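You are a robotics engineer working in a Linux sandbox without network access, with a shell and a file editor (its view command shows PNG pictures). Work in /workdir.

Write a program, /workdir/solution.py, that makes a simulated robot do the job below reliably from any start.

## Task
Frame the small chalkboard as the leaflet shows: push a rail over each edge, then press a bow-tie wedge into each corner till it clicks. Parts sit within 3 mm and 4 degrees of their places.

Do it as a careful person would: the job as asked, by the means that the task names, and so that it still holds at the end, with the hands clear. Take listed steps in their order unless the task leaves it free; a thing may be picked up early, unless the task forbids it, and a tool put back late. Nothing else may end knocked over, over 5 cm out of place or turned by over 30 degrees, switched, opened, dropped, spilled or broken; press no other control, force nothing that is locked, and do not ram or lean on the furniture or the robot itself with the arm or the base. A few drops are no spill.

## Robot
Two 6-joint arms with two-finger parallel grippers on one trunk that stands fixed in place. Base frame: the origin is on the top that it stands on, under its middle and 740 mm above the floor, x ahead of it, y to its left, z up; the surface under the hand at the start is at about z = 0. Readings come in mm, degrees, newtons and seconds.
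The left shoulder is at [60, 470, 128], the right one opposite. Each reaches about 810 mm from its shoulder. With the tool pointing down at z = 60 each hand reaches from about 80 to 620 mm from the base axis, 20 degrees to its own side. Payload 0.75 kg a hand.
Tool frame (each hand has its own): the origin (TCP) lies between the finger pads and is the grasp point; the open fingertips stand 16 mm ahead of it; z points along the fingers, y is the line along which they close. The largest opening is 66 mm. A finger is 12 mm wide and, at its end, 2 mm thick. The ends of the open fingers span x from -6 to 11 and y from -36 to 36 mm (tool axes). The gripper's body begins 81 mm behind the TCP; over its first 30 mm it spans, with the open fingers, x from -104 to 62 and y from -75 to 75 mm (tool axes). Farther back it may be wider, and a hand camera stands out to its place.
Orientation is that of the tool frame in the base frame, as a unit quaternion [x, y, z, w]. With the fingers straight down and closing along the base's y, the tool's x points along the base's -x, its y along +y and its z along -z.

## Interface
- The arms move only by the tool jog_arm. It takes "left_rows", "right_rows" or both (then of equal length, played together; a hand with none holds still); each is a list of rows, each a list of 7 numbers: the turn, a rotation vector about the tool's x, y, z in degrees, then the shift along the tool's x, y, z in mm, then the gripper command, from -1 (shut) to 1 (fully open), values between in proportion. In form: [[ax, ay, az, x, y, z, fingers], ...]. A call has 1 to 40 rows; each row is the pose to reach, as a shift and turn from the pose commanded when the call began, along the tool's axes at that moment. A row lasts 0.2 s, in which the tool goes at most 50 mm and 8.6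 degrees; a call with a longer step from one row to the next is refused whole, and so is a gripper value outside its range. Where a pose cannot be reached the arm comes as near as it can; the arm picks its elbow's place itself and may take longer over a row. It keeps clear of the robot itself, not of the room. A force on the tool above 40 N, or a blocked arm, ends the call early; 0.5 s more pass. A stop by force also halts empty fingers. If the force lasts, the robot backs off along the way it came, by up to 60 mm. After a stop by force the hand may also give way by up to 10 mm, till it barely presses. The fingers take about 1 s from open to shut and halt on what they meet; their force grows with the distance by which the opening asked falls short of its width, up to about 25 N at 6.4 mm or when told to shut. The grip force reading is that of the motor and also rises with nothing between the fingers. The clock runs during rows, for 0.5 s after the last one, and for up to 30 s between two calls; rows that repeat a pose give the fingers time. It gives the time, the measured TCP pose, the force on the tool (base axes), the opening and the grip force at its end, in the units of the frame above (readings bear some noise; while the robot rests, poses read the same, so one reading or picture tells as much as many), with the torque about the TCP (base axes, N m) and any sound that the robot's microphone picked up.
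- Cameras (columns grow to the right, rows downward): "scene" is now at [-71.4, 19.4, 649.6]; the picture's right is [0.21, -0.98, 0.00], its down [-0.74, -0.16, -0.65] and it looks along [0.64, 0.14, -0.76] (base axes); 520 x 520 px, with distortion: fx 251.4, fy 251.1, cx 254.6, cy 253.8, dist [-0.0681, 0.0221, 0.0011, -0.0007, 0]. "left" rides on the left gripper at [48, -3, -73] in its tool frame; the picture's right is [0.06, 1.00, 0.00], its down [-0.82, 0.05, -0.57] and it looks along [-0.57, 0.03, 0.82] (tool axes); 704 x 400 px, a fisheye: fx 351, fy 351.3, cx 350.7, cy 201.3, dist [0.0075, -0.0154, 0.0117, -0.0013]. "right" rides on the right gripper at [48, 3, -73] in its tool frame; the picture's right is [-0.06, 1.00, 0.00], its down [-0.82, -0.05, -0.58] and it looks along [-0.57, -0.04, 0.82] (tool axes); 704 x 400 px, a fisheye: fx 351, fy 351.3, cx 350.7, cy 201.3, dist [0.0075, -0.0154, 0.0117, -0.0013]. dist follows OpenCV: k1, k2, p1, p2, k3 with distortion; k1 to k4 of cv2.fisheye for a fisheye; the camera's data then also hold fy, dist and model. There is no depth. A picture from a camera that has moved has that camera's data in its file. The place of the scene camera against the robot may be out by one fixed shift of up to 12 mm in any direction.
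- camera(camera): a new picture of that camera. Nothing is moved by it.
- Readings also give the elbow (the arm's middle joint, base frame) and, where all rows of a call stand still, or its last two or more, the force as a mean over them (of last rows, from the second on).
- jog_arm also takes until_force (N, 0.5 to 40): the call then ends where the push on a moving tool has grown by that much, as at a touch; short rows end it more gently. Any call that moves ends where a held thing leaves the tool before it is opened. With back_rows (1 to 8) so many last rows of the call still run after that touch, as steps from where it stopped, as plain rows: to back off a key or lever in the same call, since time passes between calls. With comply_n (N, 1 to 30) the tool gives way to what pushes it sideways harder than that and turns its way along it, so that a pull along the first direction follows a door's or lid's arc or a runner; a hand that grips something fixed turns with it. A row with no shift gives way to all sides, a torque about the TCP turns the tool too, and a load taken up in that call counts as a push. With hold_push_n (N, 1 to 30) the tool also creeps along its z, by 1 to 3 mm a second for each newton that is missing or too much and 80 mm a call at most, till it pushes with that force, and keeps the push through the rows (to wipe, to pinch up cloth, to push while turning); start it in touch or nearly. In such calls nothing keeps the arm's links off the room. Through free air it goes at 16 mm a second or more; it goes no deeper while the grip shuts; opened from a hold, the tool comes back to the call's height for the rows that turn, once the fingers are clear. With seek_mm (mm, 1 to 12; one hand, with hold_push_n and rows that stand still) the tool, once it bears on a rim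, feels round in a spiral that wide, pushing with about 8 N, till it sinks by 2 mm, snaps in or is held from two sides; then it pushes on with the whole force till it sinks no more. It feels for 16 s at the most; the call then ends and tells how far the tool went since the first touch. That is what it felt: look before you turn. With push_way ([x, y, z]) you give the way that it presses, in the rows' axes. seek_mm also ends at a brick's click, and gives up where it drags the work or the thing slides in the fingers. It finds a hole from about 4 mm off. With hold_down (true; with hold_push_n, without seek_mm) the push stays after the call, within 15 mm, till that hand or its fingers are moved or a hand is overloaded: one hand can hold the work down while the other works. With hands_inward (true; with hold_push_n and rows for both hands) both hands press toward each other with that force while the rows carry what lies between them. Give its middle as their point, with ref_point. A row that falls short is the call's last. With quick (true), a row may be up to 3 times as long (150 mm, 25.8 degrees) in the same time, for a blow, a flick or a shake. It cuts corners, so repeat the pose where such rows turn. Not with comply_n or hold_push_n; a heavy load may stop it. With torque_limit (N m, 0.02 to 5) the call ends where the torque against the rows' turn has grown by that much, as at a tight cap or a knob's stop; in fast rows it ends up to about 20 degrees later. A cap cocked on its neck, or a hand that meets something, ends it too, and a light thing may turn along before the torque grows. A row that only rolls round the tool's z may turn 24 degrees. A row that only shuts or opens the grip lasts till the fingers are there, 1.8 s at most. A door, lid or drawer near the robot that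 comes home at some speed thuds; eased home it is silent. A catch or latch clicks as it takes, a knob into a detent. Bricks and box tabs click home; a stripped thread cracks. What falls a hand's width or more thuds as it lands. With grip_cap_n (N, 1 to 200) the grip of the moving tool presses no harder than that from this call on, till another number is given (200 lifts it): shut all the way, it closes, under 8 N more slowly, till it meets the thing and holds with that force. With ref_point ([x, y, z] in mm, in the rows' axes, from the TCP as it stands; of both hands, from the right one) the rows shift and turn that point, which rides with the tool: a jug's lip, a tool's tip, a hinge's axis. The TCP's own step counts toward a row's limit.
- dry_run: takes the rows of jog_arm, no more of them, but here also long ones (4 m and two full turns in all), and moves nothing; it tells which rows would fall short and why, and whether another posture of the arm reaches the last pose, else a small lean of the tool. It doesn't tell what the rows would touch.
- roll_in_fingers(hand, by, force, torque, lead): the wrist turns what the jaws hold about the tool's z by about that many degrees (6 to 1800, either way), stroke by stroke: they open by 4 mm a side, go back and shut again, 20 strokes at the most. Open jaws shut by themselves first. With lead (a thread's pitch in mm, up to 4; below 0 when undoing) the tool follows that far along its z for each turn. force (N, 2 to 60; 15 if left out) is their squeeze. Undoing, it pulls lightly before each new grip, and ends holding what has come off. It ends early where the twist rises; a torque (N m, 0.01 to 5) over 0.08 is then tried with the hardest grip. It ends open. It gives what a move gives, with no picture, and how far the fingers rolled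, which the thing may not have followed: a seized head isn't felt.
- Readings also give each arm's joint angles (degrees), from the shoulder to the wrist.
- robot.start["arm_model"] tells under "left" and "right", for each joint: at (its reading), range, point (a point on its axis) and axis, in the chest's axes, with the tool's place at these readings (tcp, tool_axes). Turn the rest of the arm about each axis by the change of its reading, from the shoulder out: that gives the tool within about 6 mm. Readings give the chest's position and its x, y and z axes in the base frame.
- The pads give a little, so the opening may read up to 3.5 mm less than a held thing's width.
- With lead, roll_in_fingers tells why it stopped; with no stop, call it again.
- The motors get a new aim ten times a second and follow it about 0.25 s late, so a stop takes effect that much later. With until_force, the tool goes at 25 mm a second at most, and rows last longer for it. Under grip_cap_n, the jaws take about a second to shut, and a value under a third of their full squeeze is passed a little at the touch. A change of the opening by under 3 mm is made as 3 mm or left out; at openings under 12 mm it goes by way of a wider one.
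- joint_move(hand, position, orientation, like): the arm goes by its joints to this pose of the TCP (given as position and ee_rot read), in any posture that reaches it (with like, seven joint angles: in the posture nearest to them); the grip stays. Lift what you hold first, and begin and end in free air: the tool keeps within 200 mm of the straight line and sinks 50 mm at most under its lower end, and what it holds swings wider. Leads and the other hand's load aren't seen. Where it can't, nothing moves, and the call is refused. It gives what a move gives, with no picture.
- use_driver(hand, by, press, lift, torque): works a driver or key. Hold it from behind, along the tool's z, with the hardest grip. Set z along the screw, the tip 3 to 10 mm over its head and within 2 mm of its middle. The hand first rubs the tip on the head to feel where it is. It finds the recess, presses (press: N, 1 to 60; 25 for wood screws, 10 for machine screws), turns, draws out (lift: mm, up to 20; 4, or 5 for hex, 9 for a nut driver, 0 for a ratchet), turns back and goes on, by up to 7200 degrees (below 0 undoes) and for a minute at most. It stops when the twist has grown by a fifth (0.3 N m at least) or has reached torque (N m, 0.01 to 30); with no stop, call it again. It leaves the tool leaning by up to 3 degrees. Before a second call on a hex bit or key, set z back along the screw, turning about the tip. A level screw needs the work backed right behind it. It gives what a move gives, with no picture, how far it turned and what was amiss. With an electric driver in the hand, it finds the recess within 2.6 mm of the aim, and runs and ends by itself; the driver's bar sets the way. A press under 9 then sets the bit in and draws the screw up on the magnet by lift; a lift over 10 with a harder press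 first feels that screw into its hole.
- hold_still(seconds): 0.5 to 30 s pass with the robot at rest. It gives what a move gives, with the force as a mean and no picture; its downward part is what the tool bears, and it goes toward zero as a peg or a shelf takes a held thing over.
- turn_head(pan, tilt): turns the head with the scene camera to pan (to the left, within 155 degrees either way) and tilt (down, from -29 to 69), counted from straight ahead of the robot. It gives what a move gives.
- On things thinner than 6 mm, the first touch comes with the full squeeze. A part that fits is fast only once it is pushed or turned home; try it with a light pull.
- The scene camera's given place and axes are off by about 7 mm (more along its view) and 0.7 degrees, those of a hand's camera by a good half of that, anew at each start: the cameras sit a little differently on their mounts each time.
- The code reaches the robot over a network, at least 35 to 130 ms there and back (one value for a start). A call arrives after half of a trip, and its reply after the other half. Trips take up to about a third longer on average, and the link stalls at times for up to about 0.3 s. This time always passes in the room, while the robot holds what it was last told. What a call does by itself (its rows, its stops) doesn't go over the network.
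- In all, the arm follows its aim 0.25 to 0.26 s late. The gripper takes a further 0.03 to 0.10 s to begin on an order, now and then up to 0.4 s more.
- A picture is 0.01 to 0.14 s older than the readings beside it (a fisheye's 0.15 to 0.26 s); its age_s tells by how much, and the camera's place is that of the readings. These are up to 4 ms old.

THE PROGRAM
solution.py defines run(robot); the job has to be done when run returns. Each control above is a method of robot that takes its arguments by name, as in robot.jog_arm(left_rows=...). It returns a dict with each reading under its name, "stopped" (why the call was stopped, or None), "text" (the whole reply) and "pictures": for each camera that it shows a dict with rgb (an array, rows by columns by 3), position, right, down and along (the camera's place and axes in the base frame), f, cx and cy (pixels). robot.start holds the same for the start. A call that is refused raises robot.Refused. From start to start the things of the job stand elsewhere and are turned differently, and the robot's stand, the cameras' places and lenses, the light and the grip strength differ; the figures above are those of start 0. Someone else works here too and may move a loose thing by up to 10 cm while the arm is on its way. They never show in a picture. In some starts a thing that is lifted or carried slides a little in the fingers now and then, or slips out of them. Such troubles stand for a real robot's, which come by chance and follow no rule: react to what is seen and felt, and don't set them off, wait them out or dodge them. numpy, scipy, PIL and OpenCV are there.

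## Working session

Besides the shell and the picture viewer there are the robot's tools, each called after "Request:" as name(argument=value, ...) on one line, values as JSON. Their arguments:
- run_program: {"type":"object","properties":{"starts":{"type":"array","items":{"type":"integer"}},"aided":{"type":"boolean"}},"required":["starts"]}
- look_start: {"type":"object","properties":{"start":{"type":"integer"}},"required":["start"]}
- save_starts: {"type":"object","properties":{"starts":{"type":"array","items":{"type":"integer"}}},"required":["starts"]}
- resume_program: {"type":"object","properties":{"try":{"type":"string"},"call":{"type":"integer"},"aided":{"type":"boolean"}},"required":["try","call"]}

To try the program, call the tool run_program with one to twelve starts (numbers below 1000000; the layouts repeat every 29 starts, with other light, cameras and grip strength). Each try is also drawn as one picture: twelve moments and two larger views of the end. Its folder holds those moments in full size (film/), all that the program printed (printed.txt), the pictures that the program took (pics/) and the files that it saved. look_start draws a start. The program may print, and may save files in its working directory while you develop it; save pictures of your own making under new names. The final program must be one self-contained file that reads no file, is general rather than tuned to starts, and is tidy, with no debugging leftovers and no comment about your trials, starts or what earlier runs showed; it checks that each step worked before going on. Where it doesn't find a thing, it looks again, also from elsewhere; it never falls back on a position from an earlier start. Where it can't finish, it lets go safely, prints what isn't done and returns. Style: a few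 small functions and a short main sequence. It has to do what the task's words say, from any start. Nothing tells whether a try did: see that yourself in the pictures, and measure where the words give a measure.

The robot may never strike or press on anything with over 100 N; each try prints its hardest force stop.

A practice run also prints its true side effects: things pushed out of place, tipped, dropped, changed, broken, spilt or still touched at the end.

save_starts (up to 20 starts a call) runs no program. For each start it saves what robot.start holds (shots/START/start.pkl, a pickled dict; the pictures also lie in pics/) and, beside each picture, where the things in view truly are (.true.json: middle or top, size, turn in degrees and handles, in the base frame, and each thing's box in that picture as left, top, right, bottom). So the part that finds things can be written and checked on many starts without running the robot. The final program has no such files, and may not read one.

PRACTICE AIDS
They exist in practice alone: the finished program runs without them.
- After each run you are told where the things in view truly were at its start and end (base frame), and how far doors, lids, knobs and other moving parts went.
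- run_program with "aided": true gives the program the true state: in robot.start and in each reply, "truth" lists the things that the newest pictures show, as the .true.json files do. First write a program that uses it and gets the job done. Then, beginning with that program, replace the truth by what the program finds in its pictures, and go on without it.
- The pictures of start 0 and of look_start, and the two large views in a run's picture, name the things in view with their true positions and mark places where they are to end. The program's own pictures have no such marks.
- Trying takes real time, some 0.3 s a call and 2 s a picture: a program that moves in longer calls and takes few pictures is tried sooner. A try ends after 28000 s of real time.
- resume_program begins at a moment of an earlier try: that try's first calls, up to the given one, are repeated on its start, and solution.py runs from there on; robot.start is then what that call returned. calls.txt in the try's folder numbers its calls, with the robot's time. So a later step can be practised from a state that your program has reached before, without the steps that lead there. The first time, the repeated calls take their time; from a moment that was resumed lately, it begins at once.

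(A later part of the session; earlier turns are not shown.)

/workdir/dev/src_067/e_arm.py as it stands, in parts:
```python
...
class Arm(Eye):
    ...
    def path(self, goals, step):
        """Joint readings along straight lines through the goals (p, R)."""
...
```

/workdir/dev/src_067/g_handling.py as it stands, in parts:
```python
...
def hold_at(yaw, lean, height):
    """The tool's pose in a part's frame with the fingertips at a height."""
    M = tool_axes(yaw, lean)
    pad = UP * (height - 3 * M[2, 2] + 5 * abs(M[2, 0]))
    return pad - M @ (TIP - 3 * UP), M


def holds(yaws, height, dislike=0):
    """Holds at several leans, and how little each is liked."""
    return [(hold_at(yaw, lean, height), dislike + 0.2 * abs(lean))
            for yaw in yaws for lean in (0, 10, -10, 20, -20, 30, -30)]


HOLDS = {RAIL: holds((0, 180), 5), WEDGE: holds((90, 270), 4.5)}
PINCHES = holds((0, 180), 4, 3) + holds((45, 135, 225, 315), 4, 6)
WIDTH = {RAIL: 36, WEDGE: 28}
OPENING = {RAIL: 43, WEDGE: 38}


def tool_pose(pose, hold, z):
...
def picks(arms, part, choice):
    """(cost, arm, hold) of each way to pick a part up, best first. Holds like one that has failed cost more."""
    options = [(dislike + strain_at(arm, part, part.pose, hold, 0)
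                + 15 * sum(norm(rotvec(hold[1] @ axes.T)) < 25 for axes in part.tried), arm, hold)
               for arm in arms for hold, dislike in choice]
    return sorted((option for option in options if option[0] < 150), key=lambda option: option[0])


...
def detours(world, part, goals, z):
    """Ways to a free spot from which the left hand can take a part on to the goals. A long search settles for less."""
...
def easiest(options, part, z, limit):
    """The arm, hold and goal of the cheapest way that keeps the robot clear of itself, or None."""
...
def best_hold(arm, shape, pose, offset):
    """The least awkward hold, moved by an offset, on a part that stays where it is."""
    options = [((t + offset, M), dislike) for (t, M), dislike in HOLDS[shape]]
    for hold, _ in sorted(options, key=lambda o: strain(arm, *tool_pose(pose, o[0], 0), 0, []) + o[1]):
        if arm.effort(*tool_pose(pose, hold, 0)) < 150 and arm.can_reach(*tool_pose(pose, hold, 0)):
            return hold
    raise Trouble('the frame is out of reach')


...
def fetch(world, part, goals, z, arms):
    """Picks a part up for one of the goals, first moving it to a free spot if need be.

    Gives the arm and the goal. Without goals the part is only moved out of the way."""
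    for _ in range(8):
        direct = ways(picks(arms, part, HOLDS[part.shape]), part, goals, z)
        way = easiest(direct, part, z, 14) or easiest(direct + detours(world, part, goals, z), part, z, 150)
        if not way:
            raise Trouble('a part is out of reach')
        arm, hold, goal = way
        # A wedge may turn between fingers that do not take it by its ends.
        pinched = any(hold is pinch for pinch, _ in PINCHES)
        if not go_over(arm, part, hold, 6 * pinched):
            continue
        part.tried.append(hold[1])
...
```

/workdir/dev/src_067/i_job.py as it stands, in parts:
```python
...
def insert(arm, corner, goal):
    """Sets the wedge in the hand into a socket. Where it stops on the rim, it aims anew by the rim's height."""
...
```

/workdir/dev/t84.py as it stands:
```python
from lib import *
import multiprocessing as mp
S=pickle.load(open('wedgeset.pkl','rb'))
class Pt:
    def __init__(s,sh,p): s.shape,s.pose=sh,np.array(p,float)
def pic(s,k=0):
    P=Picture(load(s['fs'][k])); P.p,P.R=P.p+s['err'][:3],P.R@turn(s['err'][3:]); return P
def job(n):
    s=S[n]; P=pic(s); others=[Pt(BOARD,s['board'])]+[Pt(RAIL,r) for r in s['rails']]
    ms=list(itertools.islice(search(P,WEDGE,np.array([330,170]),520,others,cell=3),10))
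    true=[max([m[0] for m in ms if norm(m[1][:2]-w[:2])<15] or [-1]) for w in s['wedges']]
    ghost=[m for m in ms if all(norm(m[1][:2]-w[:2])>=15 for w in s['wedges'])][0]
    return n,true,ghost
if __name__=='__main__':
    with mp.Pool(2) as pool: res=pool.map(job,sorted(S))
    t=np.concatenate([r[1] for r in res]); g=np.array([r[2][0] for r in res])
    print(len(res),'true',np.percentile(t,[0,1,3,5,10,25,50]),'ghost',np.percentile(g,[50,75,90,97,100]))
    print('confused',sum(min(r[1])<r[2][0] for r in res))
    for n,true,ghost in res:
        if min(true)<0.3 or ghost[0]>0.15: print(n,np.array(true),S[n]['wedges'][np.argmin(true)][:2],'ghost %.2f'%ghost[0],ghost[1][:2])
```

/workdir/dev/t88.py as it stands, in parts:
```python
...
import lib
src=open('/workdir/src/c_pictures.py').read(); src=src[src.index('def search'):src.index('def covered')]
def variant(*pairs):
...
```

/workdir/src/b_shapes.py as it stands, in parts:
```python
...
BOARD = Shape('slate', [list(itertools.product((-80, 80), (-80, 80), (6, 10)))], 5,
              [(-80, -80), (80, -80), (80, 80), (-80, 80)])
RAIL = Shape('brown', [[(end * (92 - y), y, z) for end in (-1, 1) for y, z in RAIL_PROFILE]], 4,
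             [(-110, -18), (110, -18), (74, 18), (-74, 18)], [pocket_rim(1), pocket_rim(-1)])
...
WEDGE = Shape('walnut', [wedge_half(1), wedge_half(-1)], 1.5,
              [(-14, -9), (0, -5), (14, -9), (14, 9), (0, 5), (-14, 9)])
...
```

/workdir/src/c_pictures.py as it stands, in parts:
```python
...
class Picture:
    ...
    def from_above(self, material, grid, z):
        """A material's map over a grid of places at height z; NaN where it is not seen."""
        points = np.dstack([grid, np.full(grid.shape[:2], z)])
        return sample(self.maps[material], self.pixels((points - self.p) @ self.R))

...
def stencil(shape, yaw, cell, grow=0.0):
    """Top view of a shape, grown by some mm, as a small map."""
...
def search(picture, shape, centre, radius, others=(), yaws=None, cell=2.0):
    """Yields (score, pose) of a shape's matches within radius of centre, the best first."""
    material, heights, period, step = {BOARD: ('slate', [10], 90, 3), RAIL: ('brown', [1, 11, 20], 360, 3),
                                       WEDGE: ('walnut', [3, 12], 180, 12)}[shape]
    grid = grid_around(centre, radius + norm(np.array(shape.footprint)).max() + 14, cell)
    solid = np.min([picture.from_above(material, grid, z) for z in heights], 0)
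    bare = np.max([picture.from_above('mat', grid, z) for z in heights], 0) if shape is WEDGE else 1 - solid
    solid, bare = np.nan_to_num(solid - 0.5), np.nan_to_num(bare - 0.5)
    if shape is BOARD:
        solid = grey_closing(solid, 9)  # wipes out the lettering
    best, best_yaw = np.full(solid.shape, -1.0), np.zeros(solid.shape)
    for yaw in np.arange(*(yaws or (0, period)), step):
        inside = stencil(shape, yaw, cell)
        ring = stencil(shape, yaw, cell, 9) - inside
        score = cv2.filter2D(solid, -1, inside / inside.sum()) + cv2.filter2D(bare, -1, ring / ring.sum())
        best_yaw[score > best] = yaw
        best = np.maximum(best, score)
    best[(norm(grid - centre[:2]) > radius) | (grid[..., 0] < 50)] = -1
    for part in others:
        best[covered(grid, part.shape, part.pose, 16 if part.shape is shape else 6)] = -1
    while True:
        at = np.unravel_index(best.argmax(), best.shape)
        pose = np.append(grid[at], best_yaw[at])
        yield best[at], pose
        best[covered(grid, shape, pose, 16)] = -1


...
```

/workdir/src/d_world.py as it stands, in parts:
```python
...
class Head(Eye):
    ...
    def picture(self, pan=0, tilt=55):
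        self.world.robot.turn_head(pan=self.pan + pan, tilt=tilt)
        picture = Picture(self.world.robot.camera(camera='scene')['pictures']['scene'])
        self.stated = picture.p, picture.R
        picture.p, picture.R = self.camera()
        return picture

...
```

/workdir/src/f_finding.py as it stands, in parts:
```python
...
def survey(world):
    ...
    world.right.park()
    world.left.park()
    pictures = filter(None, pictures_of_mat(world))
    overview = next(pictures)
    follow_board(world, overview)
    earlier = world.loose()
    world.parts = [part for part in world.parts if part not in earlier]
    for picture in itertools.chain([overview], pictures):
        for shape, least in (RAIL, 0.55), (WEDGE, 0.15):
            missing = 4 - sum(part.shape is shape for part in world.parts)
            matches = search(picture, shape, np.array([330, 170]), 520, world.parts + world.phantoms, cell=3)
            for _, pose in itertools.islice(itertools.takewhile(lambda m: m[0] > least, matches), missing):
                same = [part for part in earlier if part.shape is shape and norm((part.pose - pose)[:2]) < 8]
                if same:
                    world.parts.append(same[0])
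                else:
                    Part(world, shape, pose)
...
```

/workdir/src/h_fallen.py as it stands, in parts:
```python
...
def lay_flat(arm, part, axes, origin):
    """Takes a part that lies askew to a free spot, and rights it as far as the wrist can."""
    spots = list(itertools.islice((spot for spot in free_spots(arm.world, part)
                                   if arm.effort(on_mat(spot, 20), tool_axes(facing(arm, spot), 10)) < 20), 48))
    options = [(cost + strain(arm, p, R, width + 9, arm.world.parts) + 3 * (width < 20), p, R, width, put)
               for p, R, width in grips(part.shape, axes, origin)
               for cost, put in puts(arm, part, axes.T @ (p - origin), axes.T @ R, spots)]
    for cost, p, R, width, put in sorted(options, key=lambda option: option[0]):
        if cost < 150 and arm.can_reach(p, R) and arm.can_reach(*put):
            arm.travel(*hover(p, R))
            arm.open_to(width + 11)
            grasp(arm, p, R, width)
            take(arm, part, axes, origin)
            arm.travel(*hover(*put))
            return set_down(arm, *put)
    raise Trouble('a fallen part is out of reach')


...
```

```bash
cd /workdir; cp -r src dev/src_068; python - <<'EOF'
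import sys; sys.path.insert(0,'dev'); from sub import *
sub('src/c_pictures.py',"""    material, heights, period, step = {BOARD: ('slate', [10], 90, 3), RAIL: ('brown', [1, 11, 20], 360, 3),
                                       WEDGE: ('walnut', [3, 12], 180, 12)}[shape]
""","""    heights, period, step, gap = {BOARD: ([10], 90, 3, 0), RAIL: ([1, 11, 20], 360, 3, 0),
                                  WEDGE: ([7], 180, 12, 5)}[shape]
""")
sub('src/c_pictures.py',"picture.from_above(material, grid, z) for z in heights], 0)\n    bare = np.max([picture.from_above('mat', grid, z) for z in heights], 0) if shape is WEDGE else 1 - solid",
"picture.from_above(shape.material, grid, z) for z in heights], 0)\n    bare = picture.from_above('mat', grid, heights[0]) if shape is WEDGE else 1 - solid")
sub('src/c_pictures.py',"ring = stencil(shape, yaw, cell, 9) - inside","ring = stencil(shape, yaw, cell, gap + 9) - stencil(shape, yaw, cell, gap)")
sub('src/f_finding.py',"(WEDGE, 0.15)","(WEDGE, 0.35)")
# one limit for awkward poses
sub('src/g_handling.py',"if option[0] < 150)","if option[0] < TOO_AWKWARD)")
sub('src/g_handling.py',"        way = easiest(direct, part, z, 14) or easiest(direct + detours(world, part, goals, z), part, z, 150)","        way = easiest(direct, part, z, 14) or easiest(direct + detours(world, part, goals, z), part, z, TOO_AWKWARD)")
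sub('src/g_handling.py',"hold, 0)) < 150 and arm.can_reach","hold, 0)) < TOO_AWKWARD and arm.can_reach")
sub('src/h_fallen.py',"cost < 150 and","cost < TOO_AWKWARD and")
sub('src/g_handling.py',"OPENING = {RAIL: 43, WEDGE: 38}\n","OPENING = {RAIL: 43, WEDGE: 38}\nTOO_AWKWARD = 300\n")
EOF
cd dev; timeout 500 python t84.py; cat ../runs/070_start86/trace.txt | tail -30; cat go2.py
```

```text
72 true [-1.   -1.   -1.    0.3   0.6   0.71  0.77] ghost [0.2  0.23 0.63 0.83 0.83]
confused 9
17 [0.62 0.74 0.72 0.77] (179.0, 159.0) ghost 0.24 [669. 554.]
18 [0.64 0.83 0.73 0.63] (451.0, 492.0) ghost 0.22 [651. 560.]
19 [0.79 0.73 0.81 0.75] (337.0, 492.0) ghost 0.23 [582. 566.]
22 [ 0.87  0.75  0.78 -1.  ] (466.0, 70.0) ghost 0.74 [453.  62.]
23 [0.84 0.69 0.86 0.73] (367.0, 479.0) ghost 0.24 [672. 551.]
24 [ 0.79  0.68  0.85 -1.  ] (504.0, 503.0) ghost 0.65 [513. 515.]
25 [0.73 0.84 0.66 0.71] (365.0, 487.0) ghost 0.22 [606. 551.]
29 [0.79 0.86 0.75 0.74] (491.0, 461.0) ghost 0.22 [675. 551.]
30 [0.85 0.82 0.69 0.78] (388.0, 475.0) ghost 0.20 [675. 554.]
31 [0.87 0.84 0.79 0.86] (358.0, 429.0) ghost 0.23 [606. 578.]
33 [ 0.83  0.79  0.79 -1.  ] (399.0, -222.0) ghost 0.81 [ 414. -220.]
34 [0.85 0.54 0.73 0.68] (368.0, 586.0) ghost 0.17 [438. 605.]
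35 [0.83 0.85 0.85 0.81] (486.0, -160.0) ghost 0.20 [591. 560.]
38 [0.79 0.78 0.71 0.82] (317.0, 242.0) ghost 0.18 [594. 566.]
39 [0.79 0.7  0.79 0.77] (310.0, 448.0) ghost 0.19 [672. 557.]
40 [0.82 0.72 0.75 0.81] (222.0, 422.0) ghost 0.24 [384. 569.]
41 [ 0.52 -1.   -1.    0.51] (343.0, -247.0) ghost 0.83 [ 522. -199.]
42 [0.79 0.86 0.8  0.68] (483.0, 462.0) ghost 0.18 [630. 572.]
43 [0.74 0.72 0.72 0.78] (468.0, 353.0) ghost 0.23 [678. 554.]
44 [0.65 0.63 0.75 0.78] (367.0, 559.0) ghost 0.18 [579. 605.]
46 [0.64 0.25 0.75 0.78] (322.0, 446.0) ghost -0.00 [288. 650.]
47 [0.74 0.86 0.72 0.68] (451.0, 492.0) ghost 0.17 [444. 560.]
48 [0.85 0.67 0.73 0.78] (337.0, 492.0) ghost 0.21 [591. 569.]
49 [0.89 0.57 0.76 0.78] (279.0, 507.0) ghost 0.22 [621. 599.]
50 [0.83 0.81 0.87 0.79] (349.0, 482.0) ghost 0.23 [639. 572.]
52 [0.85 0.76 0.83 0.82] (367.0, 479.0) ghost 0.22 [660. 569.]
53 [0.69 0.63 0.86 0.72] (203.0, 44.0) ghost 0.23 [672. 557.]
54 [0.77 0.86 0.74 0.73] (540.0, 483.0) ghost 0.20 [645. 572.]
56 [0.79 0.59 0.71 0.73] (395.0, 529.0) ghost 0.16 [624. 563.]
57 [0.73 0.83 0.78 0.8 ] (186.0, 456.0) ghost 0.18 [672. 560.]
59 [0.87 0.78 0.62 0.77] (388.0, 475.0) ghost 0.15 [630. 569.]
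60 [0.85 0.87 0.8  0.85] (358.0, 429.0) ghost 0.16 [597. 566.]
62 [0.81 0.82 0.78 0.77] (399.0, -222.0) ghost 0.16 [627. 557.]
63 [0.7  0.43 0.48 0.79] (368.0, 586.0) ghost 0.21 [579. 608.]
64 [0.81 0.82 0.78 0.84] (405.0, 510.0) ghost 0.23 [585. 554.]
65 [0.6  0.85 0.69 0.69] (251.0, 501.0) ghost 0.23 [438. 566.]
66 [ 0.71  0.74  0.72 -1.  ] (486.0, -216.0) ghost 0.76 [ 471. -211.]
67 [ 0.73  0.78  0.76 -1.  ] (319.0, -231.0) ghost 0.83 [ 303. -229.]
70 [0.74 0.79 0.8  0.77] (279.0, 495.0) ghost 0.22 [669. 563.]
72 [0.79 0.82 0.76 0.84] (468.0, 353.0) ghost 0.17 [450. 560.]
74 [0.73 0.86 0.72 0.74] (424.0, 476.0) ghost 0.21 [678. 554.]
75 [0.74 0.78 0.79 0.82] (179.0, 159.0) ghost 0.24 [666. 566.]
76 [0.64 0.86 0.63 0.67] (331.0, 474.0) ghost 0.23 [459. 566.]
77 [0.86 0.78 0.85 0.81] (337.0, 492.0) ghost 0.18 [579. 557.]
78 [0.84 0.7  0.84 0.85] (279.0, 507.0) ghost 0.21 [567. 614.]
79 [ 0.6   0.79 -1.    0.71] (317.0, -273.0) ghost 0.48 [ 327. -259.]
80 [0.84 0.48 0.37 0.26] (466.0, 70.0) ghost 0.06 [ 315. -349.]
82 [0.8  0.74 0.87 0.75] (203.0, 44.0) ghost 0.22 [576. 563.]
83 [0.77 0.87 0.72 0.76] (365.0, 487.0) ghost 0.19 [429. 569.]
84 [0.6  0.82 0.54 0.73] (462.0, -1.0) ghost 0.26 [456. 569.]
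85 [-1.  -1.   0.8 -1. ] (349.0, 272.0) ghost 0.83 [363. 281.]
86 [0.63 0.78 0.75 0.76] (186.0, 456.0) ghost 0.21 [633. 575.]
87 [-1.   -1.    0.73  0.66] (229.0, -227.0) ghost 0.82 [ 246. -223.]
88 [0.85 0.76 0.72 0.72] (588.0, 485.0) ghost 0.16 [645. 560.]
89 [0.77 0.86 0.79 0.81] (222.0, 251.0) ghost 0.23 [594. 572.]
379  survey 
382    board 0.64 [6. 3.] 0.2
382   -> B[362.67 125.17  -0.15] R[268.92 125.92 -89.93] R[362.66  33.78   0.29] R[455.24 126.97  89.48] R[363.01 218.18 180.23] W[271.19  35.27 -44.88] W[198.01 -12.25  88.12] W[ 435. -214.   48.] W[183. 461. 108.] 0.6s
382  detours  W[183. 461. 108.] ([452.54  36.62  44.89] [452.54  36.62 224.89]) 16
382   -> <10> 0.0s
def main(robot):
    W=unsnap(robot); W.room.grid=grid_around((340, 130), 700, 5.0); survey(W)
    part=min(W.loose(WEDGE),key=lambda p:norm(p.pose[:2]-[183,461])); part.put([183,461,108],1)
    def f(h): M=h[1]@DOWN; return f'y{bearing(M[:,0]):.0f}l{np.degrees(np.arcsin(M[2,0])):.0f}'
    A=W.left; s=W.socket(0); goals=[s,s+[0,0,180]]
    direct=ways(picks([A],part,HOLDS[WEDGE]),part,goals,16)
    for c,_,h,g in sorted(direct+detours(W,part,goals,16),key=lambda w:w[0]):
      for pose,z in (part.pose,0),(g,16):
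        p,R=tool_pose(pose,h,z); spare = 8 * rz(bearing(A.base - p))[:, 0]
        rows = A.rows([forward(A.side, q) for q in A.path([(p + spare, R)], 400)])
        if c<150: print(f(h),'%.0f'%c,pose,A.joints(p,R).round(),len(rows),robot.dry_run(left_rows=rows)['text'][:120].replace('\n',' | '))
```

```bash
cd /workdir; python - <<'EOF'
import sys; sys.path.insert(0,'dev'); from sub import *
sub('src/g_handling.py','''def holds(yaws, height, dislike=0):
    """Holds at several leans, and how little each is liked."""
    return [(hold_at(yaw, lean, height), dislike + 0.2 * abs(lean))
            for yaw in yaws for lean in (0, 10, -10, 20, -20, 30, -30)]
''','''def holds(yaws, height, dislike=0, leans=(0, 10, -10, 20, -20, 30, -30)):
    """Holds at several leans, and how little each is liked."""
    return [(hold_at(yaw, lean, height), dislike + 0.2 * abs(lean)) for yaw in yaws for lean in leans]
''')
sub('src/g_handling.py',"PINCHES = holds((0, 180), 4, 3) + holds((45, 135, 225, 315), 4, 6)","PINCHES = holds((0, 180), 4, 3) + holds((45, 135, 225, 315), 4, 6) + holds(range(0, 360, 45), 4, 6, [-40])")
EOF
./build.sh dev/hooks.py
```

```text
1793 solution.py
undefined LAST in measure
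undefined ENDFIT in measure
undefined LAST in ms
undefined LAST in lm
undefined SNAP in unsnap
```

Request:
run_program(starts=[86,71,80,92,93,94,95,96,97,98,99,100])

```text
start 86: the program ran to its end; ended at 1307 s after 725 calls; force stops 0; side effects: none; picture: runs/071_start86/film.png
truly, at the start (base frame, mm): grooved frame rail middle [324.0, 372.0, 11.0], turned 180.0 degrees; grooved frame rail middle [353.0, -67.0, 11.0], turned 3.0 degrees; grooved frame rail middle [290.0, -166.0, 11.0], turned -2.0 degrees; grooved frame rail middle [370.0, 310.0, 11.0], turned -179.0 degrees; bow-tie wedge middle [244.0, 170.0, 7.0], turned 179.0 degrees; bow-tie wedge middle [186.0, 456.0, 7.0], turned -105.0 degrees; bow-tie wedge middle [392.0, -5.0, 7.0], turned 53.0 degrees; bow-tie wedge middle [436.0, -209.0, 7.0], turned -169.0 degrees; small lettered chalkboard middle [360.0, 125.0, 8.0], turned -90.0 degrees; pumpkin rib middle [300.0, -349.0, 67.0], turned 90.0 degrees; pumpkin rib middle [365.0, -349.0, 67.0], turned 90.0 degrees; frame leaflet middle [600.0, 180.0, 133.0], turned -89.0 degrees; pumpkin rib middle [430.0, -349.0, 67.0], turned 90.0 degrees
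truly, at the end (base frame, mm): grooved frame rail middle [361.0, 221.0, 11.0], turned 180.0 degrees; grooved frame rail middle [361.0, 36.0, 11.0], turned 0.0 degrees; grooved frame rail middle [269.0, 129.0, 11.0], turned -90.0 degrees; grooved frame rail middle [453.0, 128.0, 11.0], turned 90.0 degrees; bow-tie wedge middle [451.0, 218.0, 20.0], turned -90.0 degrees; bow-tie wedge middle [271.0, 39.0, 20.0], turned 90.0 degrees; bow-tie wedge middle [451.0, 38.0, 20.0], turned 180.0 degrees; bow-tie wedge middle [271.0, 219.0, 20.0], turned 0.0 degrees; pumpkin rib middle [300.0, -349.0, 67.0], turned 90.0 degrees; pumpkin rib middle [365.0, -349.0, 67.0], turned 90.0 degrees; pumpkin rib middle [430.0, -349.0, 67.0], turned 90.0 degrees; slotted oak stand middle [365.0, -535.0, 64.0], turned -90.0 degrees; lantern roof middle [285.0, 672.0, 34.0], turned -88.0 degrees; carrying ring middle [150.0, 730.0, 24.0], turned -60.0 degrees; grooved corner post middle [310.0, 800.0, 70.0], turned 0.0 degrees; grooved corner post middle [380.0, 800.0, 70.0], turned 90.0 degrees
The chalkboard is framed.
cpu 40.533803275 calls 725 pics 118

start 71: the program ran to its end; ended at 1343 s after 757 calls; force stops 0; side effects: none; picture: runs/071_start71/film.png
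truly, at the start (base frame, mm): grooved frame rail middle [313.0, 392.0, 11.0], turned -167.0 degrees; grooved frame rail middle [315.0, -24.0, 11.0], turned 161.0 degrees; grooved frame rail middle [446.0, -115.0, 11.0], turned -1.0 degrees; grooved frame rail middle [249.0, 302.0, 11.0], turned 175.0 degrees; bow-tie wedge middle [182.0, 140.0, 7.0], turned 0.0 degrees; bow-tie wedge middle [483.0, 462.0, 7.0], turned -104.0 degrees; bow-tie wedge middle [287.0, -139.0, 7.0], turned 161.0 degrees; bow-tie wedge middle [380.0, -205.0, 7.0], turned 177.0 degrees; small lettered chalkboard middle [360.0, 125.0, 8.0], turned -90.0 degrees; pumpkin rib middle [365.0, -349.0, 67.0], turned 90.0 degrees; pumpkin rib middle [300.0, -349.0, 67.0], turned 90.0 degrees; pumpkin rib middle [430.0, -349.0, 67.0], turned 90.0 degrees; frame leaflet middle [586.0, 185.0, 133.0], turned -90.0 degrees
truly, at the end (base frame, mm): grooved frame rail middle [356.0, 211.0, 11.0], turned -179.0 degrees; grooved frame rail middle [267.0, 117.0, 11.0], turned -89.0 degrees; grooved frame rail middle [361.0, 27.0, 11.0], turned 1.0 degrees; grooved frame rail middle [451.0, 121.0, 11.0], turned 91.0 degrees; bow-tie wedge middle [451.0, 31.0, 20.0], turned -179.0 degrees; bow-tie wedge middle [271.0, 27.0, 20.0], turned 91.0 degrees; bow-tie wedge middle [447.0, 211.0, 20.0], turned -89.0 degrees; bow-tie wedge middle [266.0, 207.0, 20.0], turned 1.0 degrees; pumpkin rib middle [300.0, -349.0, 67.0], turned 90.0 degrees; pumpkin rib middle [365.0, -349.0, 67.0], turned 90.0 degrees; pumpkin rib middle [430.0, -349.0, 67.0], turned 90.0 degrees; slotted oak stand middle [365.0, -535.0, 64.0], turned -90.0 degrees; lantern roof middle [285.0, 672.0, 34.0], turned -88.0 degrees; carrying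 ring middle [150.0, 730.0, 24.0], turned -60.0 degrees; grooved corner post middle [310.0, 800.0, 70.0], turned 0.0 degrees; grooved corner post middle [380.0, 800.0, 70.0], turned 90.0 degrees
The chalkboard is framed.
cpu 37.90970141 calls 757 pics 110

start 80: the program ran to its end; ended at 1133 s after 658 calls; force stops 0; side effects: none; picture: runs/071_start80/film.png
truly, at the start (base frame, mm): grooved frame rail middle [381.0, 467.0, 11.0], turned -164.0 degrees; grooved frame rail middle [308.0, 56.0, 11.0], turned -170.0 degrees; grooved frame rail middle [291.0, -66.0, 11.0], turned 179.0 degrees; grooved frame rail middle [394.0, 615.0, 11.0], turned -24.0 degrees; bow-tie wedge middle [415.0, 338.0, 7.0], turned -175.0 degrees; bow-tie wedge middle [347.0, 360.0, 7.0], turned 85.0 degrees; bow-tie wedge middle [227.0, -186.0, 7.0], turned 80.0 degrees; bow-tie wedge middle [466.0, 70.0, 7.0], turned 72.0 degrees; pumpkin rib middle [300.0, -249.0, 67.0], turned 90.0 degrees; pumpkin rib middle [365.0, -249.0, 67.0], turned 90.0 degrees; pumpkin rib middle [430.0, -249.0, 67.0], turned 90.0 degrees; small lettered chalkboard middle [360.0, 225.0, 8.0], turned -90.0 degrees; frame leaflet middle [619.0, 225.0, 133.0], turned -90.0 degrees
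truly, at the end (base frame, mm): grooved frame rail middle [452.0, 222.0, 11.0], turned 90.0 degrees; grooved frame rail middle [360.0, 131.0, 11.0], turned 0.0 degrees; grooved frame rail middle [268.0, 224.0, 11.0], turned -90.0 degrees; grooved frame rail middle [361.0, 315.0, 11.0], turned 180.0 degrees; bow-tie wedge middle [450.0, 132.0, 20.0], turned 179.0 degrees; bow-tie wedge middle [270.0, 134.0, 20.0], turned -90.0 degrees; bow-tie wedge middle [271.0, 314.0, 20.0], turned 180.0 degrees; bow-tie wedge middle [451.0, 312.0, 20.0], turned 90.0 degrees; pumpkin rib middle [300.0, -249.0, 67.0], turned 90.0 degrees; pumpkin rib middle [365.0, -249.0, 67.0], turned 90.0 degrees; slotted oak stand middle [365.0, -435.0, 64.0], turned -90.0 degrees; pumpkin rib middle [430.0, -249.0, 67.0], turned 90.0 degrees; small lettered chalkboard middle [360.0, 223.0, 8.0], turned -90.0 degrees; lantern roof middle [285.0, 772.0, 34.0], turned -88.0 degrees; pumpkin leaflet middle [619.0, -435.0, 133.0], turned -90.0 degrees
The chalkboard is framed.
cpu 50.623234679 calls 658 pics 98

start 92: the program ran to its end; ended at 1123 s after 646 calls; force stops 0; side effects: none; picture: runs/071_start92/film.png
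truly, at the start (base frame, mm): grooved frame rail middle [284.0, 459.0, 11.0], turned -162.0 degrees; grooved frame rail middle [221.0, 10.0, 11.0], turned 160.0 degrees; grooved frame rail middle [325.0, -97.0, 11.0], turned -1.0 degrees; grooved frame rail middle [341.0, 347.0, 11.0], turned -9.0 degrees; bow-tie wedge middle [368.0, 586.0, 7.0], turned -20.0 degrees; bow-tie wedge middle [511.0, 538.0, 7.0], turned 156.0 degrees; bow-tie wedge middle [256.0, -181.0, 7.0], turned 47.0 degrees; bow-tie wedge middle [532.0, -133.0, 7.0], turned -122.0 degrees; slotted oak stand middle [365.0, -485.0, 64.0], turned -90.0 degrees; pumpkin rib middle [365.0, -299.0, 67.0], turned 90.0 degrees; pumpkin rib middle [430.0, -299.0, 67.0], turned 90.0 degrees; pumpkin rib middle [300.0, -299.0, 67.0], turned 90.0 degrees; pumpkin leaflet middle [619.0, -485.0, 133.0], turned -90.0 degrees; small lettered chalkboard middle [360.0, 175.0, 8.0], turned -90.0 degrees; frame leaflet middle [599.0, 245.0, 133.0], turned -94.0 degrees; lantern roof middle [285.0, 722.0, 34.0], turned -88.0 degrees
truly, at the end (base frame, mm): grooved frame rail middle [362.0, 270.0, 11.0], turned 180.0 degrees; grooved frame rail middle [362.0, 86.0, 11.0], turned 0.0 degrees; grooved frame rail middle [270.0, 178.0, 11.0], turned -90.0 degrees; grooved frame rail middle [454.0, 178.0, 11.0], turned 90.0 degrees; bow-tie wedge middle [272.0, 88.0, 20.0], turned -90.0 degrees; bow-tie wedge middle [452.0, 88.0, 20.0], turned 0.0 degrees; bow-tie wedge middle [272.0, 268.0, 20.0], turned -180.0 degrees; bow-tie wedge middle [452.0, 268.0, 20.0], turned -90.0 degrees; pumpkin rib middle [300.0, -299.0, 67.0], turned 90.0 degrees; pumpkin rib middle [365.0, -299.0, 67.0], turned 90.0 degrees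; pumpkin rib middle [430.0, -299.0, 67.0], turned 90.0 degrees; slotted oak stand middle [365.0, -485.0, 64.0], turned -90.0 degrees; lantern roof middle [285.0, 722.0, 34.0], turned -88.0 degrees; carrying ring middle [150.0, 780.0, 24.0], turned -60.0 degrees; pumpkin leaflet middle [619.0, -485.0, 133.0], turned -90.0 degrees; small lettered chalkboard middle [362.0, 178.0, 8.0], turned -90.0 degrees
The chalkboard is framed.
cpu 34.46773118 calls 646 pics 99

start 93: the program ran to its end; ended at 1197 s after 662 calls; force stops 0; side effects: none; picture: runs/071_start93/film.png
truly, at the start (base frame, mm): grooved frame rail middle [363.0, 394.0, 11.0], turned -15.0 degrees; grooved frame rail middle [259.0, -80.0, 11.0], turned 168.0 degrees; grooved frame rail middle [207.0, -194.0, 11.0], turned 14.0 degrees; grooved frame rail middle [206.0, 300.0, 11.0], turned 0.0 degrees; bow-tie wedge middle [405.0, 510.0, 7.0], turned 38.0 degrees; bow-tie wedge middle [349.0, 265.0, 7.0], turned 173.0 degrees; bow-tie wedge middle [486.0, -160.0, 7.0], turned 76.0 degrees; bow-tie wedge middle [352.0, -3.0, 7.0], turned 0.0 degrees; pumpkin leaflet middle [519.0, -535.0, 133.0], turned -90.0 degrees; pumpkin rib middle [330.0, -349.0, 67.0], turned 90.0 degrees; pumpkin rib middle [265.0, -349.0, 67.0], turned 90.0 degrees; slotted oak stand middle [265.0, -535.0, 64.0], turned -90.0 degrees; pumpkin rib middle [200.0, -349.0, 67.0], turned 90.0 degrees; frame leaflet middle [504.0, 115.0, 133.0], turned -89.0 degrees; mug middle [535.0, 685.0, 48.0], turned 60.0 degrees; small lettered chalkboard middle [260.0, 125.0, 8.0], turned -90.0 degrees
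truly, at the end (base frame, mm): grooved frame rail middle [261.0, 221.0, 11.0], turned -180.0 degrees; grooved frame rail middle [262.0, 36.0, 11.0], turned 0.0 degrees; grooved frame rail middle [169.0, 128.0, 11.0], turned -90.0 degrees; grooved frame rail middle [354.0, 129.0, 11.0], turned 90.0 degrees; bow-tie wedge middle [171.0, 38.0, 20.0], turned -90.0 degrees; bow-tie wedge middle [352.0, 39.0, 20.0], turned -180.0 degrees; bow-tie wedge middle [171.0, 219.0, 20.0], turned -180.0 degrees; bow-tie wedge middle [351.0, 219.0, 20.0], turned -90.0 degrees; pumpkin rib middle [265.0, -349.0, 67.0], turned 90.0 degrees; pumpkin rib middle [200.0, -349.0, 67.0], turned 90.0 degrees; pumpkin rib middle [330.0, -349.0, 67.0], turned 90.0 degrees; slotted oak stand middle [265.0, -535.0, 64.0], turned -90.0 degrees; lantern roof middle [185.0, 672.0, 34.0], turned -88.0 degrees; pumpkin leaflet middle [519.0, -535.0, 133.0], turned -90.0 degrees; grooved corner post middle [280.0, 800.0, 70.0], turned 90.0 degrees; grooved corner post middle [210.0, 800.0, 70.0], turned 0.0 degrees
The chalkboard is framed.
cpu 33.681022399 calls 662 pics 93

start 94: the program ran to its end; ended at 1141 s after 677 calls; force stops 0; side effects: none; picture: runs/071_start94/film.png
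truly, at the start (base frame, mm): grooved frame rail middle [370.0, 390.0, 11.0], turned -172.0 degrees; grooved frame rail middle [488.0, 62.0, 11.0], turned -89.0 degrees; grooved frame rail middle [388.0, -133.0, 11.0], turned 5.0 degrees; grooved frame rail middle [150.0, 181.0, 11.0], turned 163.0 degrees; bow-tie wedge middle [250.0, 501.0, 7.0], turned 103.0 degrees; bow-tie wedge middle [528.0, 386.0, 7.0], turned -70.0 degrees; bow-tie wedge middle [256.0, -196.0, 7.0], turned 103.0 degrees; bow-tie wedge middle [300.0, -38.0, 7.0], turned -145.0 degrees; small lettered chalkboard middle [360.0, 125.0, 8.0], turned -90.0 degrees; pumpkin rib middle [300.0, -349.0, 67.0], turned 90.0 degrees; frame leaflet middle [619.0, 125.0, 133.0], turned -90.0 degrees; pumpkin rib middle [365.0, -349.0, 67.0], turned 90.0 degrees; pumpkin rib middle [430.0, -349.0, 67.0], turned 90.0 degrees
truly, at the end (base frame, mm): grooved frame rail middle [360.0, 220.0, 11.0], turned -179.0 degrees; grooved frame rail middle [362.0, 35.0, 11.0], turned 1.0 degrees; grooved frame rail middle [454.0, 128.0, 11.0], turned 91.0 degrees; grooved frame rail middle [269.0, 126.0, 11.0], turned -89.0 degrees; bow-tie wedge middle [272.0, 36.0, 20.0], turned -89.0 degrees; bow-tie wedge middle [452.0, 38.0, 20.0], turned 0.0 degrees; bow-tie wedge middle [270.0, 217.0, 20.0], turned -179.0 degrees; bow-tie wedge middle [450.0, 218.0, 20.0], turned -90.0 degrees; pumpkin rib middle [300.0, -349.0, 67.0], turned 90.0 degrees; pumpkin rib middle [365.0, -349.0, 67.0], turned 90.0 degrees; pumpkin rib middle [430.0, -349.0, 67.0], turned 90.0 degrees; slotted oak stand middle [365.0, -535.0, 64.0], turned -90.0 degrees; lantern roof middle [285.0, 672.0, 34.0], turned -88.0 degrees; carrying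 ring middle [150.0, 730.0, 24.0], turned -60.0 degrees; grooved corner post middle [310.0, 800.0, 70.0], turned 0.0 degrees; grooved corner post middle [380.0, 800.0, 70.0], turned 90.0 degrees
The chalkboard is framed.
cpu 35.648816171 calls 677 pics 104

start 95: the program ran to its end; ended at 1310 s after 751 calls; force stops 0; side effects: none; picture: runs/071_start95/film.png
truly, at the start (base frame, mm): grooved frame rail middle [437.0, 385.0, 11.0], turned -180.0 degrees; grooved frame rail middle [343.0, -78.0, 11.0], turned 2.0 degrees; grooved frame rail middle [296.0, -190.0, 11.0], turned 29.0 degrees; grooved frame rail middle [367.0, 329.0, 11.0], turned -179.0 degrees; bow-tie wedge middle [222.0, 124.0, 7.0], turned 5.0 degrees; bow-tie wedge middle [458.0, 264.0, 7.0], turned 75.0 degrees; bow-tie wedge middle [486.0, -216.0, 7.0], turned -161.0 degrees; bow-tie wedge middle [163.0, 49.0, 7.0], turned 40.0 degrees; small lettered chalkboard middle [360.0, 125.0, 8.0], turned -90.0 degrees; pumpkin rib middle [365.0, -349.0, 67.0], turned 90.0 degrees; pumpkin rib middle [300.0, -349.0, 67.0], turned 90.0 degrees; pumpkin rib middle [430.0, -349.0, 67.0], turned 90.0 degrees; frame leaflet middle [611.0, 131.0, 133.0], turned -91.0 degrees
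truly, at the end (base frame, mm): grooved frame rail middle [361.0, 215.0, 11.0], turned -180.0 degrees; grooved frame rail middle [362.0, 30.0, 11.0], turned 0.0 degrees; grooved frame rail middle [269.0, 122.0, 11.0], turned -90.0 degrees; grooved frame rail middle [454.0, 123.0, 11.0], turned 90.0 degrees; bow-tie wedge middle [451.0, 213.0, 20.0], turned 90.0 degrees; bow-tie wedge middle [452.0, 33.0, 20.0], turned 0.0 degrees; bow-tie wedge middle [271.0, 212.0, 20.0], turned 0.0 degrees; bow-tie wedge middle [272.0, 32.0, 20.0], turned -90.0 degrees; pumpkin rib middle [300.0, -349.0, 67.0], turned 90.0 degrees; pumpkin rib middle [365.0, -349.0, 67.0], turned 90.0 degrees; pumpkin rib middle [430.0, -349.0, 67.0], turned 90.0 degrees; slotted oak stand middle [365.0, -535.0, 64.0], turned -90.0 degrees; lantern roof middle [285.0, 672.0, 34.0], turned -88.0 degrees; carrying ring middle [150.0, 730.0, 24.0], turned -60.0 degrees; grooved corner post middle [310.0, 800.0, 70.0], turned 0.0 degrees; grooved corner post middle [380.0, 800.0, 70.0], turned 90.0 degrees
The chalkboard is framed.
cpu 40.33061924 calls 751 pics 114

start 96: the program ran to its end; ended at 1410 s after 767 calls; force stops 0; side effects: none; picture: runs/071_start96/film.png
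truly, at the start (base frame, mm): grooved frame rail middle [303.0, 445.0, 11.0], turned -52.0 degrees; grooved frame rail middle [256.0, -61.0, 11.0], turned -3.0 degrees; grooved frame rail middle [205.0, -130.0, 11.0], turned 1.0 degrees; grooved frame rail middle [260.0, 310.0, 11.0], turned 180.0 degrees; bow-tie wedge middle [317.0, 242.0, 7.0], turned -80.0 degrees; bow-tie wedge middle [111.0, 162.0, 7.0], turned -146.0 degrees; bow-tie wedge middle [145.0, 78.0, 7.0], turned -76.0 degrees; bow-tie wedge middle [319.0, -231.0, 7.0], turned 175.0 degrees; pumpkin leaflet middle [519.0, -535.0, 133.0], turned -90.0 degrees; pumpkin rib middle [330.0, -349.0, 67.0], turned 90.0 degrees; pumpkin rib middle [265.0, -349.0, 67.0], turned 90.0 degrees; slotted oak stand middle [265.0, -535.0, 64.0], turned -90.0 degrees; pumpkin rib middle [200.0, -349.0, 67.0], turned 90.0 degrees; small lettered chalkboard middle [260.0, 125.0, 8.0], turned -90.0 degrees; lantern roof middle [185.0, 672.0, 34.0], turned -88.0 degrees; frame leaflet middle [490.0, 81.0, 133.0], turned -89.0 degrees
truly, at the end (base frame, mm): grooved frame rail middle [261.0, 218.0, 11.0], turned -179.0 degrees; grooved frame rail middle [264.0, 33.0, 11.0], turned 1.0 degrees; grooved frame rail middle [170.0, 124.0, 11.0], turned -89.0 degrees; grooved frame rail middle [355.0, 127.0, 11.0], turned 91.0 degrees; bow-tie wedge middle [352.0, 217.0, 20.0], turned -90.0 degrees; bow-tie wedge middle [173.0, 34.0, 20.0], turned -90.0 degrees; bow-tie wedge middle [354.0, 36.0, 20.0], turned -179.0 degrees; bow-tie wedge middle [171.0, 214.0, 20.0], turned 1.0 degrees; pumpkin rib middle [265.0, -349.0, 67.0], turned 90.0 degrees; pumpkin rib middle [200.0, -349.0, 67.0], turned 90.0 degrees;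 pumpkin rib middle [330.0, -349.0, 67.0], turned 90.0 degrees; slotted oak stand middle [265.0, -535.0, 64.0], turned -90.0 degrees; lantern roof middle [185.0, 672.0, 34.0], turned -88.0 degrees; pumpkin leaflet middle [519.0, -535.0, 133.0], turned -90.0 degrees; grooved corner post middle [280.0, 800.0, 70.0], turned 90.0 degrees; grooved corner post middle [210.0, 800.0, 70.0], turned 0.0 degrees
The chalkboard is framed.
cpu 53.158600845 calls 767 pics 121

start 97: the program ran to its end; ended at 1225 s after 648 calls; force stops 0; side effects: none; picture: runs/071_start97/film.png
truly, at the start (base frame, mm): grooved frame rail middle [349.0, 372.0, 11.0], turned 179.0 degrees; grooved frame rail middle [318.0, -7.0, 11.0], turned 8.0 degrees; grooved frame rail middle [267.0, -128.0, 11.0], turned 21.0 degrees; grooved frame rail middle [291.0, 273.0, 11.0], turned 176.0 degrees; bow-tie wedge middle [310.0, 448.0, 7.0], turned 104.0 degrees; bow-tie wedge middle [549.0, 482.0, 7.0], turned 7.0 degrees; bow-tie wedge middle [468.0, -190.0, 7.0], turned 50.0 degrees; bow-tie wedge middle [277.0, -222.0, 7.0], turned 29.0 degrees; small lettered chalkboard middle [360.0, 125.0, 8.0], turned -90.0 degrees; pumpkin rib middle [365.0, -349.0, 67.0], turned 90.0 degrees; pumpkin rib middle [300.0, -349.0, 67.0], turned 90.0 degrees; frame leaflet middle [619.0, 125.0, 133.0], turned -90.0 degrees; pumpkin rib middle [430.0, -349.0, 67.0], turned 90.0 degrees; lantern roof middle [285.0, 672.0, 34.0], turned -88.0 degrees; mug middle [635.0, 685.0, 48.0], turned 60.0 degrees
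truly, at the end (base frame, mm): grooved frame rail middle [361.0, 217.0, 11.0], turned -180.0 degrees; grooved frame rail middle [269.0, 125.0, 11.0], turned -90.0 degrees; grooved frame rail middle [362.0, 33.0, 11.0], turned 0.0 degrees; grooved frame rail middle [454.0, 126.0, 11.0], turned 90.0 degrees; bow-tie wedge middle [272.0, 35.0, 20.0], turned -90.0 degrees; bow-tie wedge middle [452.0, 36.0, 20.0], turned -180.0 degrees; bow-tie wedge middle [451.0, 216.0, 20.0], turned 90.0 degrees; bow-tie wedge middle [271.0, 215.0, 20.0], turned -179.0 degrees; pumpkin rib middle [300.0, -349.0, 67.0], turned 90.0 degrees; pumpkin rib middle [365.0, -349.0, 67.0], turned 90.0 degrees; pumpkin rib middle [430.0, -349.0, 67.0], turned 90.0 degrees; slotted oak stand middle [365.0, -535.0, 64.0], turned -90.0 degrees; lantern roof middle [285.0, 672.0, 34.0], turned -88.0 degrees; carrying ring middle [150.0, 730.0, 24.0], turned -60.0 degrees; grooved corner post middle [310.0, 800.0, 70.0], turned 0.0 degrees; grooved corner post middle [380.0, 800.0, 70.0], turned 90.0 degrees
The chalkboard is framed.
cpu 35.344002795 calls 648 pics 92

start 98: the program ran to its end; ended at 1038 s after 592 calls; force stops 0; side effects: none; picture: runs/071_start98/film.png
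truly, at the start (base frame, mm): grooved frame rail middle [280.0, 339.0, 11.0], turned -173.0 degrees; grooved frame rail middle [303.0, -33.0, 11.0], turned 163.0 degrees; grooved frame rail middle [359.0, -126.0, 11.0], turned -1.0 degrees; grooved frame rail middle [267.0, 268.0, 11.0], turned 1.0 degrees; bow-tie wedge middle [293.0, 425.0, 7.0], turned -18.0 degrees; bow-tie wedge middle [221.0, 422.0, 7.0], turned -142.0 degrees; bow-tie wedge middle [134.0, -201.0, 7.0], turned 55.0 degrees; bow-tie wedge middle [420.0, -200.0, 7.0], turned -12.0 degrees; small lettered chalkboard middle [360.0, 125.0, 8.0], turned -90.0 degrees; frame leaflet middle [594.0, 114.0, 133.0], turned -87.0 degrees; lantern roof middle [285.0, 672.0, 34.0], turned -88.0 degrees; pumpkin rib middle [300.0, -349.0, 67.0], turned 90.0 degrees; pumpkin rib middle [365.0, -349.0, 67.0], turned 90.0 degrees; pumpkin rib middle [430.0, -349.0, 67.0], turned 90.0 degrees; mug middle [635.0, 685.0, 48.0], turned 60.0 degrees; grooved corner post middle [380.0, 800.0, 70.0], turned 90.0 degrees
truly, at the end (base frame, mm): grooved frame rail middle [360.0, 219.0, 11.0], turned -180.0 degrees; grooved frame rail middle [269.0, 127.0, 11.0], turned -90.0 degrees; grooved frame rail middle [361.0, 35.0, 11.0], turned 0.0 degrees; grooved frame rail middle [453.0, 127.0, 11.0], turned 90.0 degrees; bow-tie wedge middle [271.0, 37.0, 20.0], turned -90.0 degrees; bow-tie wedge middle [451.0, 37.0, 20.0], turned 0.0 degrees; bow-tie wedge middle [270.0, 217.0, 20.0], turned -180.0 degrees; bow-tie wedge middle [451.0, 217.0, 20.0], turned 90.0 degrees; pumpkin rib middle [300.0, -349.0, 67.0], turned 90.0 degrees; pumpkin rib middle [365.0, -349.0, 67.0], turned 90.0 degrees; pumpkin rib middle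 [430.0, -349.0, 67.0], turned 90.0 degrees; slotted oak stand middle [365.0, -535.0, 64.0], turned -90.0 degrees; lantern roof middle [285.0, 672.0, 34.0], turned -88.0 degrees; carrying ring middle [150.0, 730.0, 24.0], turned -60.0 degrees; grooved corner post middle [310.0, 800.0, 70.0], turned 0.0 degrees; grooved corner post middle [380.0, 800.0, 70.0], turned 90.0 degrees
The chalkboard is framed.
cpu 32.124024902 calls 592 pics 90

start 99: the program ran to its end; ended at 1060 s after 588 calls; force stops 0; side effects: none; picture: runs/071_start99/film.png
truly, at the start (base frame, mm): grooved frame rail middle [331.0, 423.0, 11.0], turned 174.0 degrees; grooved frame rail middle [309.0, -3.0, 11.0], turned 3.0 degrees; grooved frame rail middle [428.0, -98.0, 11.0], turned -11.0 degrees; grooved frame rail middle [142.0, 240.0, 11.0], turned -148.0 degrees; bow-tie wedge middle [279.0, 495.0, 7.0], turned 14.0 degrees; bow-tie wedge middle [525.0, 480.0, 7.0], turned 123.0 degrees; bow-tie wedge middle [508.0, -205.0, 7.0], turned 7.0 degrees; bow-tie wedge middle [343.0, -247.0, 7.0], turned -158.0 degrees; small lettered chalkboard middle [360.0, 125.0, 8.0], turned -90.0 degrees; pumpkin rib middle [365.0, -349.0, 67.0], turned 90.0 degrees; pumpkin rib middle [300.0, -349.0, 67.0], turned 90.0 degrees; frame leaflet middle [609.0, 181.0, 133.0], turned -94.0 degrees; pumpkin rib middle [430.0, -349.0, 67.0], turned 90.0 degrees; lantern roof middle [285.0, 672.0, 34.0], turned -88.0 degrees; mug middle [635.0, 685.0, 48.0], turned 60.0 degrees; grooved corner post middle [380.0, 800.0, 70.0], turned 90.0 degrees
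truly, at the end (base frame, mm): grooved frame rail middle [360.0, 216.0, 11.0], turned -179.0 degrees; grooved frame rail middle [269.0, 123.0, 11.0], turned -89.0 degrees; grooved frame rail middle [363.0, 32.0, 11.0], turned 1.0 degrees; grooved frame rail middle [453.0, 125.0, 11.0], turned 91.0 degrees; bow-tie wedge middle [272.0, 33.0, 20.0], turned -90.0 degrees; bow-tie wedge middle [452.0, 35.0, 20.0], turned 0.0 degrees; bow-tie wedge middle [450.0, 215.0, 20.0], turned 91.0 degrees; bow-tie wedge middle [270.0, 213.0, 20.0], turned 1.0 degrees; pumpkin rib middle [300.0, -349.0, 67.0], turned 90.0 degrees; pumpkin rib middle [365.0, -349.0, 67.0], turned 90.0 degrees; pumpkin rib middle [430.0, -349.0, 67.0], turned 90.0 degrees; slotted oak stand middle [365.0, -535.0, 64.0], turned -90.0 degrees; lantern roof middle [285.0, 672.0, 34.0], turned -88.0 degrees; carrying ring middle [150.0, 730.0, 24.0], turned -60.0 degrees; grooved corner post middle [310.0, 800.0, 70.0], turned 0.0 degrees; grooved corner post middle [380.0, 800.0, 70.0], turned 90.0 degrees
The chalkboard is framed.
cpu 34.158689512 calls 588 pics 87

start 100: the program ran to its end; ended at 1146 s after 635 calls; force stops 0; side effects: none; picture: runs/071_start100/film.png
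truly, at the start (base frame, mm): grooved frame rail middle [313.0, 392.0, 11.0], turned -167.0 degrees; grooved frame rail middle [315.0, -24.0, 11.0], turned 161.0 degrees; grooved frame rail middle [446.0, -115.0, 11.0], turned -1.0 degrees; grooved frame rail middle [249.0, 302.0, 11.0], turned 175.0 degrees; bow-tie wedge middle [182.0, 140.0, 7.0], turned 0.0 degrees; bow-tie wedge middle [483.0, 462.0, 7.0], turned -104.0 degrees; bow-tie wedge middle [287.0, -139.0, 7.0], turned 161.0 degrees; bow-tie wedge middle [380.0, -205.0, 7.0], turned 177.0 degrees; frame leaflet middle [586.0, 185.0, 133.0], turned -90.0 degrees; small lettered chalkboard middle [360.0, 125.0, 8.0], turned -90.0 degrees; pumpkin rib middle [365.0, -349.0, 67.0], turned 90.0 degrees; pumpkin rib middle [300.0, -349.0, 67.0], turned 90.0 degrees; pumpkin rib middle [430.0, -349.0, 67.0], turned 90.0 degrees
truly, at the end (base frame, mm): grooved frame rail middle [362.0, 218.0, 11.0], turned -180.0 degrees; grooved frame rail middle [270.0, 125.0, 11.0], turned -90.0 degrees; grooved frame rail middle [363.0, 34.0, 11.0], turned 0.0 degrees; grooved frame rail middle [455.0, 126.0, 11.0], turned 90.0 degrees; bow-tie wedge middle [453.0, 36.0, 20.0], turned -180.0 degrees; bow-tie wedge middle [273.0, 35.0, 20.0], turned 90.0 degrees; bow-tie wedge middle [452.0, 216.0, 20.0], turned -89.0 degrees; bow-tie wedge middle [272.0, 215.0, 20.0], turned 0.0 degrees; pumpkin rib middle [300.0, -349.0, 67.0], turned 90.0 degrees; pumpkin rib middle [365.0, -349.0, 67.0], turned 90.0 degrees; pumpkin rib middle [430.0, -349.0, 67.0], turned 90.0 degrees; slotted oak stand middle [365.0, -535.0, 64.0], turned -90.0 degrees; lantern roof middle [285.0, 672.0, 34.0], turned -88.0 degrees; carrying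 ring middle [150.0, 730.0, 24.0], turned -60.0 degrees; grooved corner post middle [310.0, 800.0, 70.0], turned 0.0 degrees; grooved corner post middle [380.0, 800.0, 70.0], turned 90.0 degrees
The chalkboard is framed.
cpu 33.697034816 calls 635 pics 95
```

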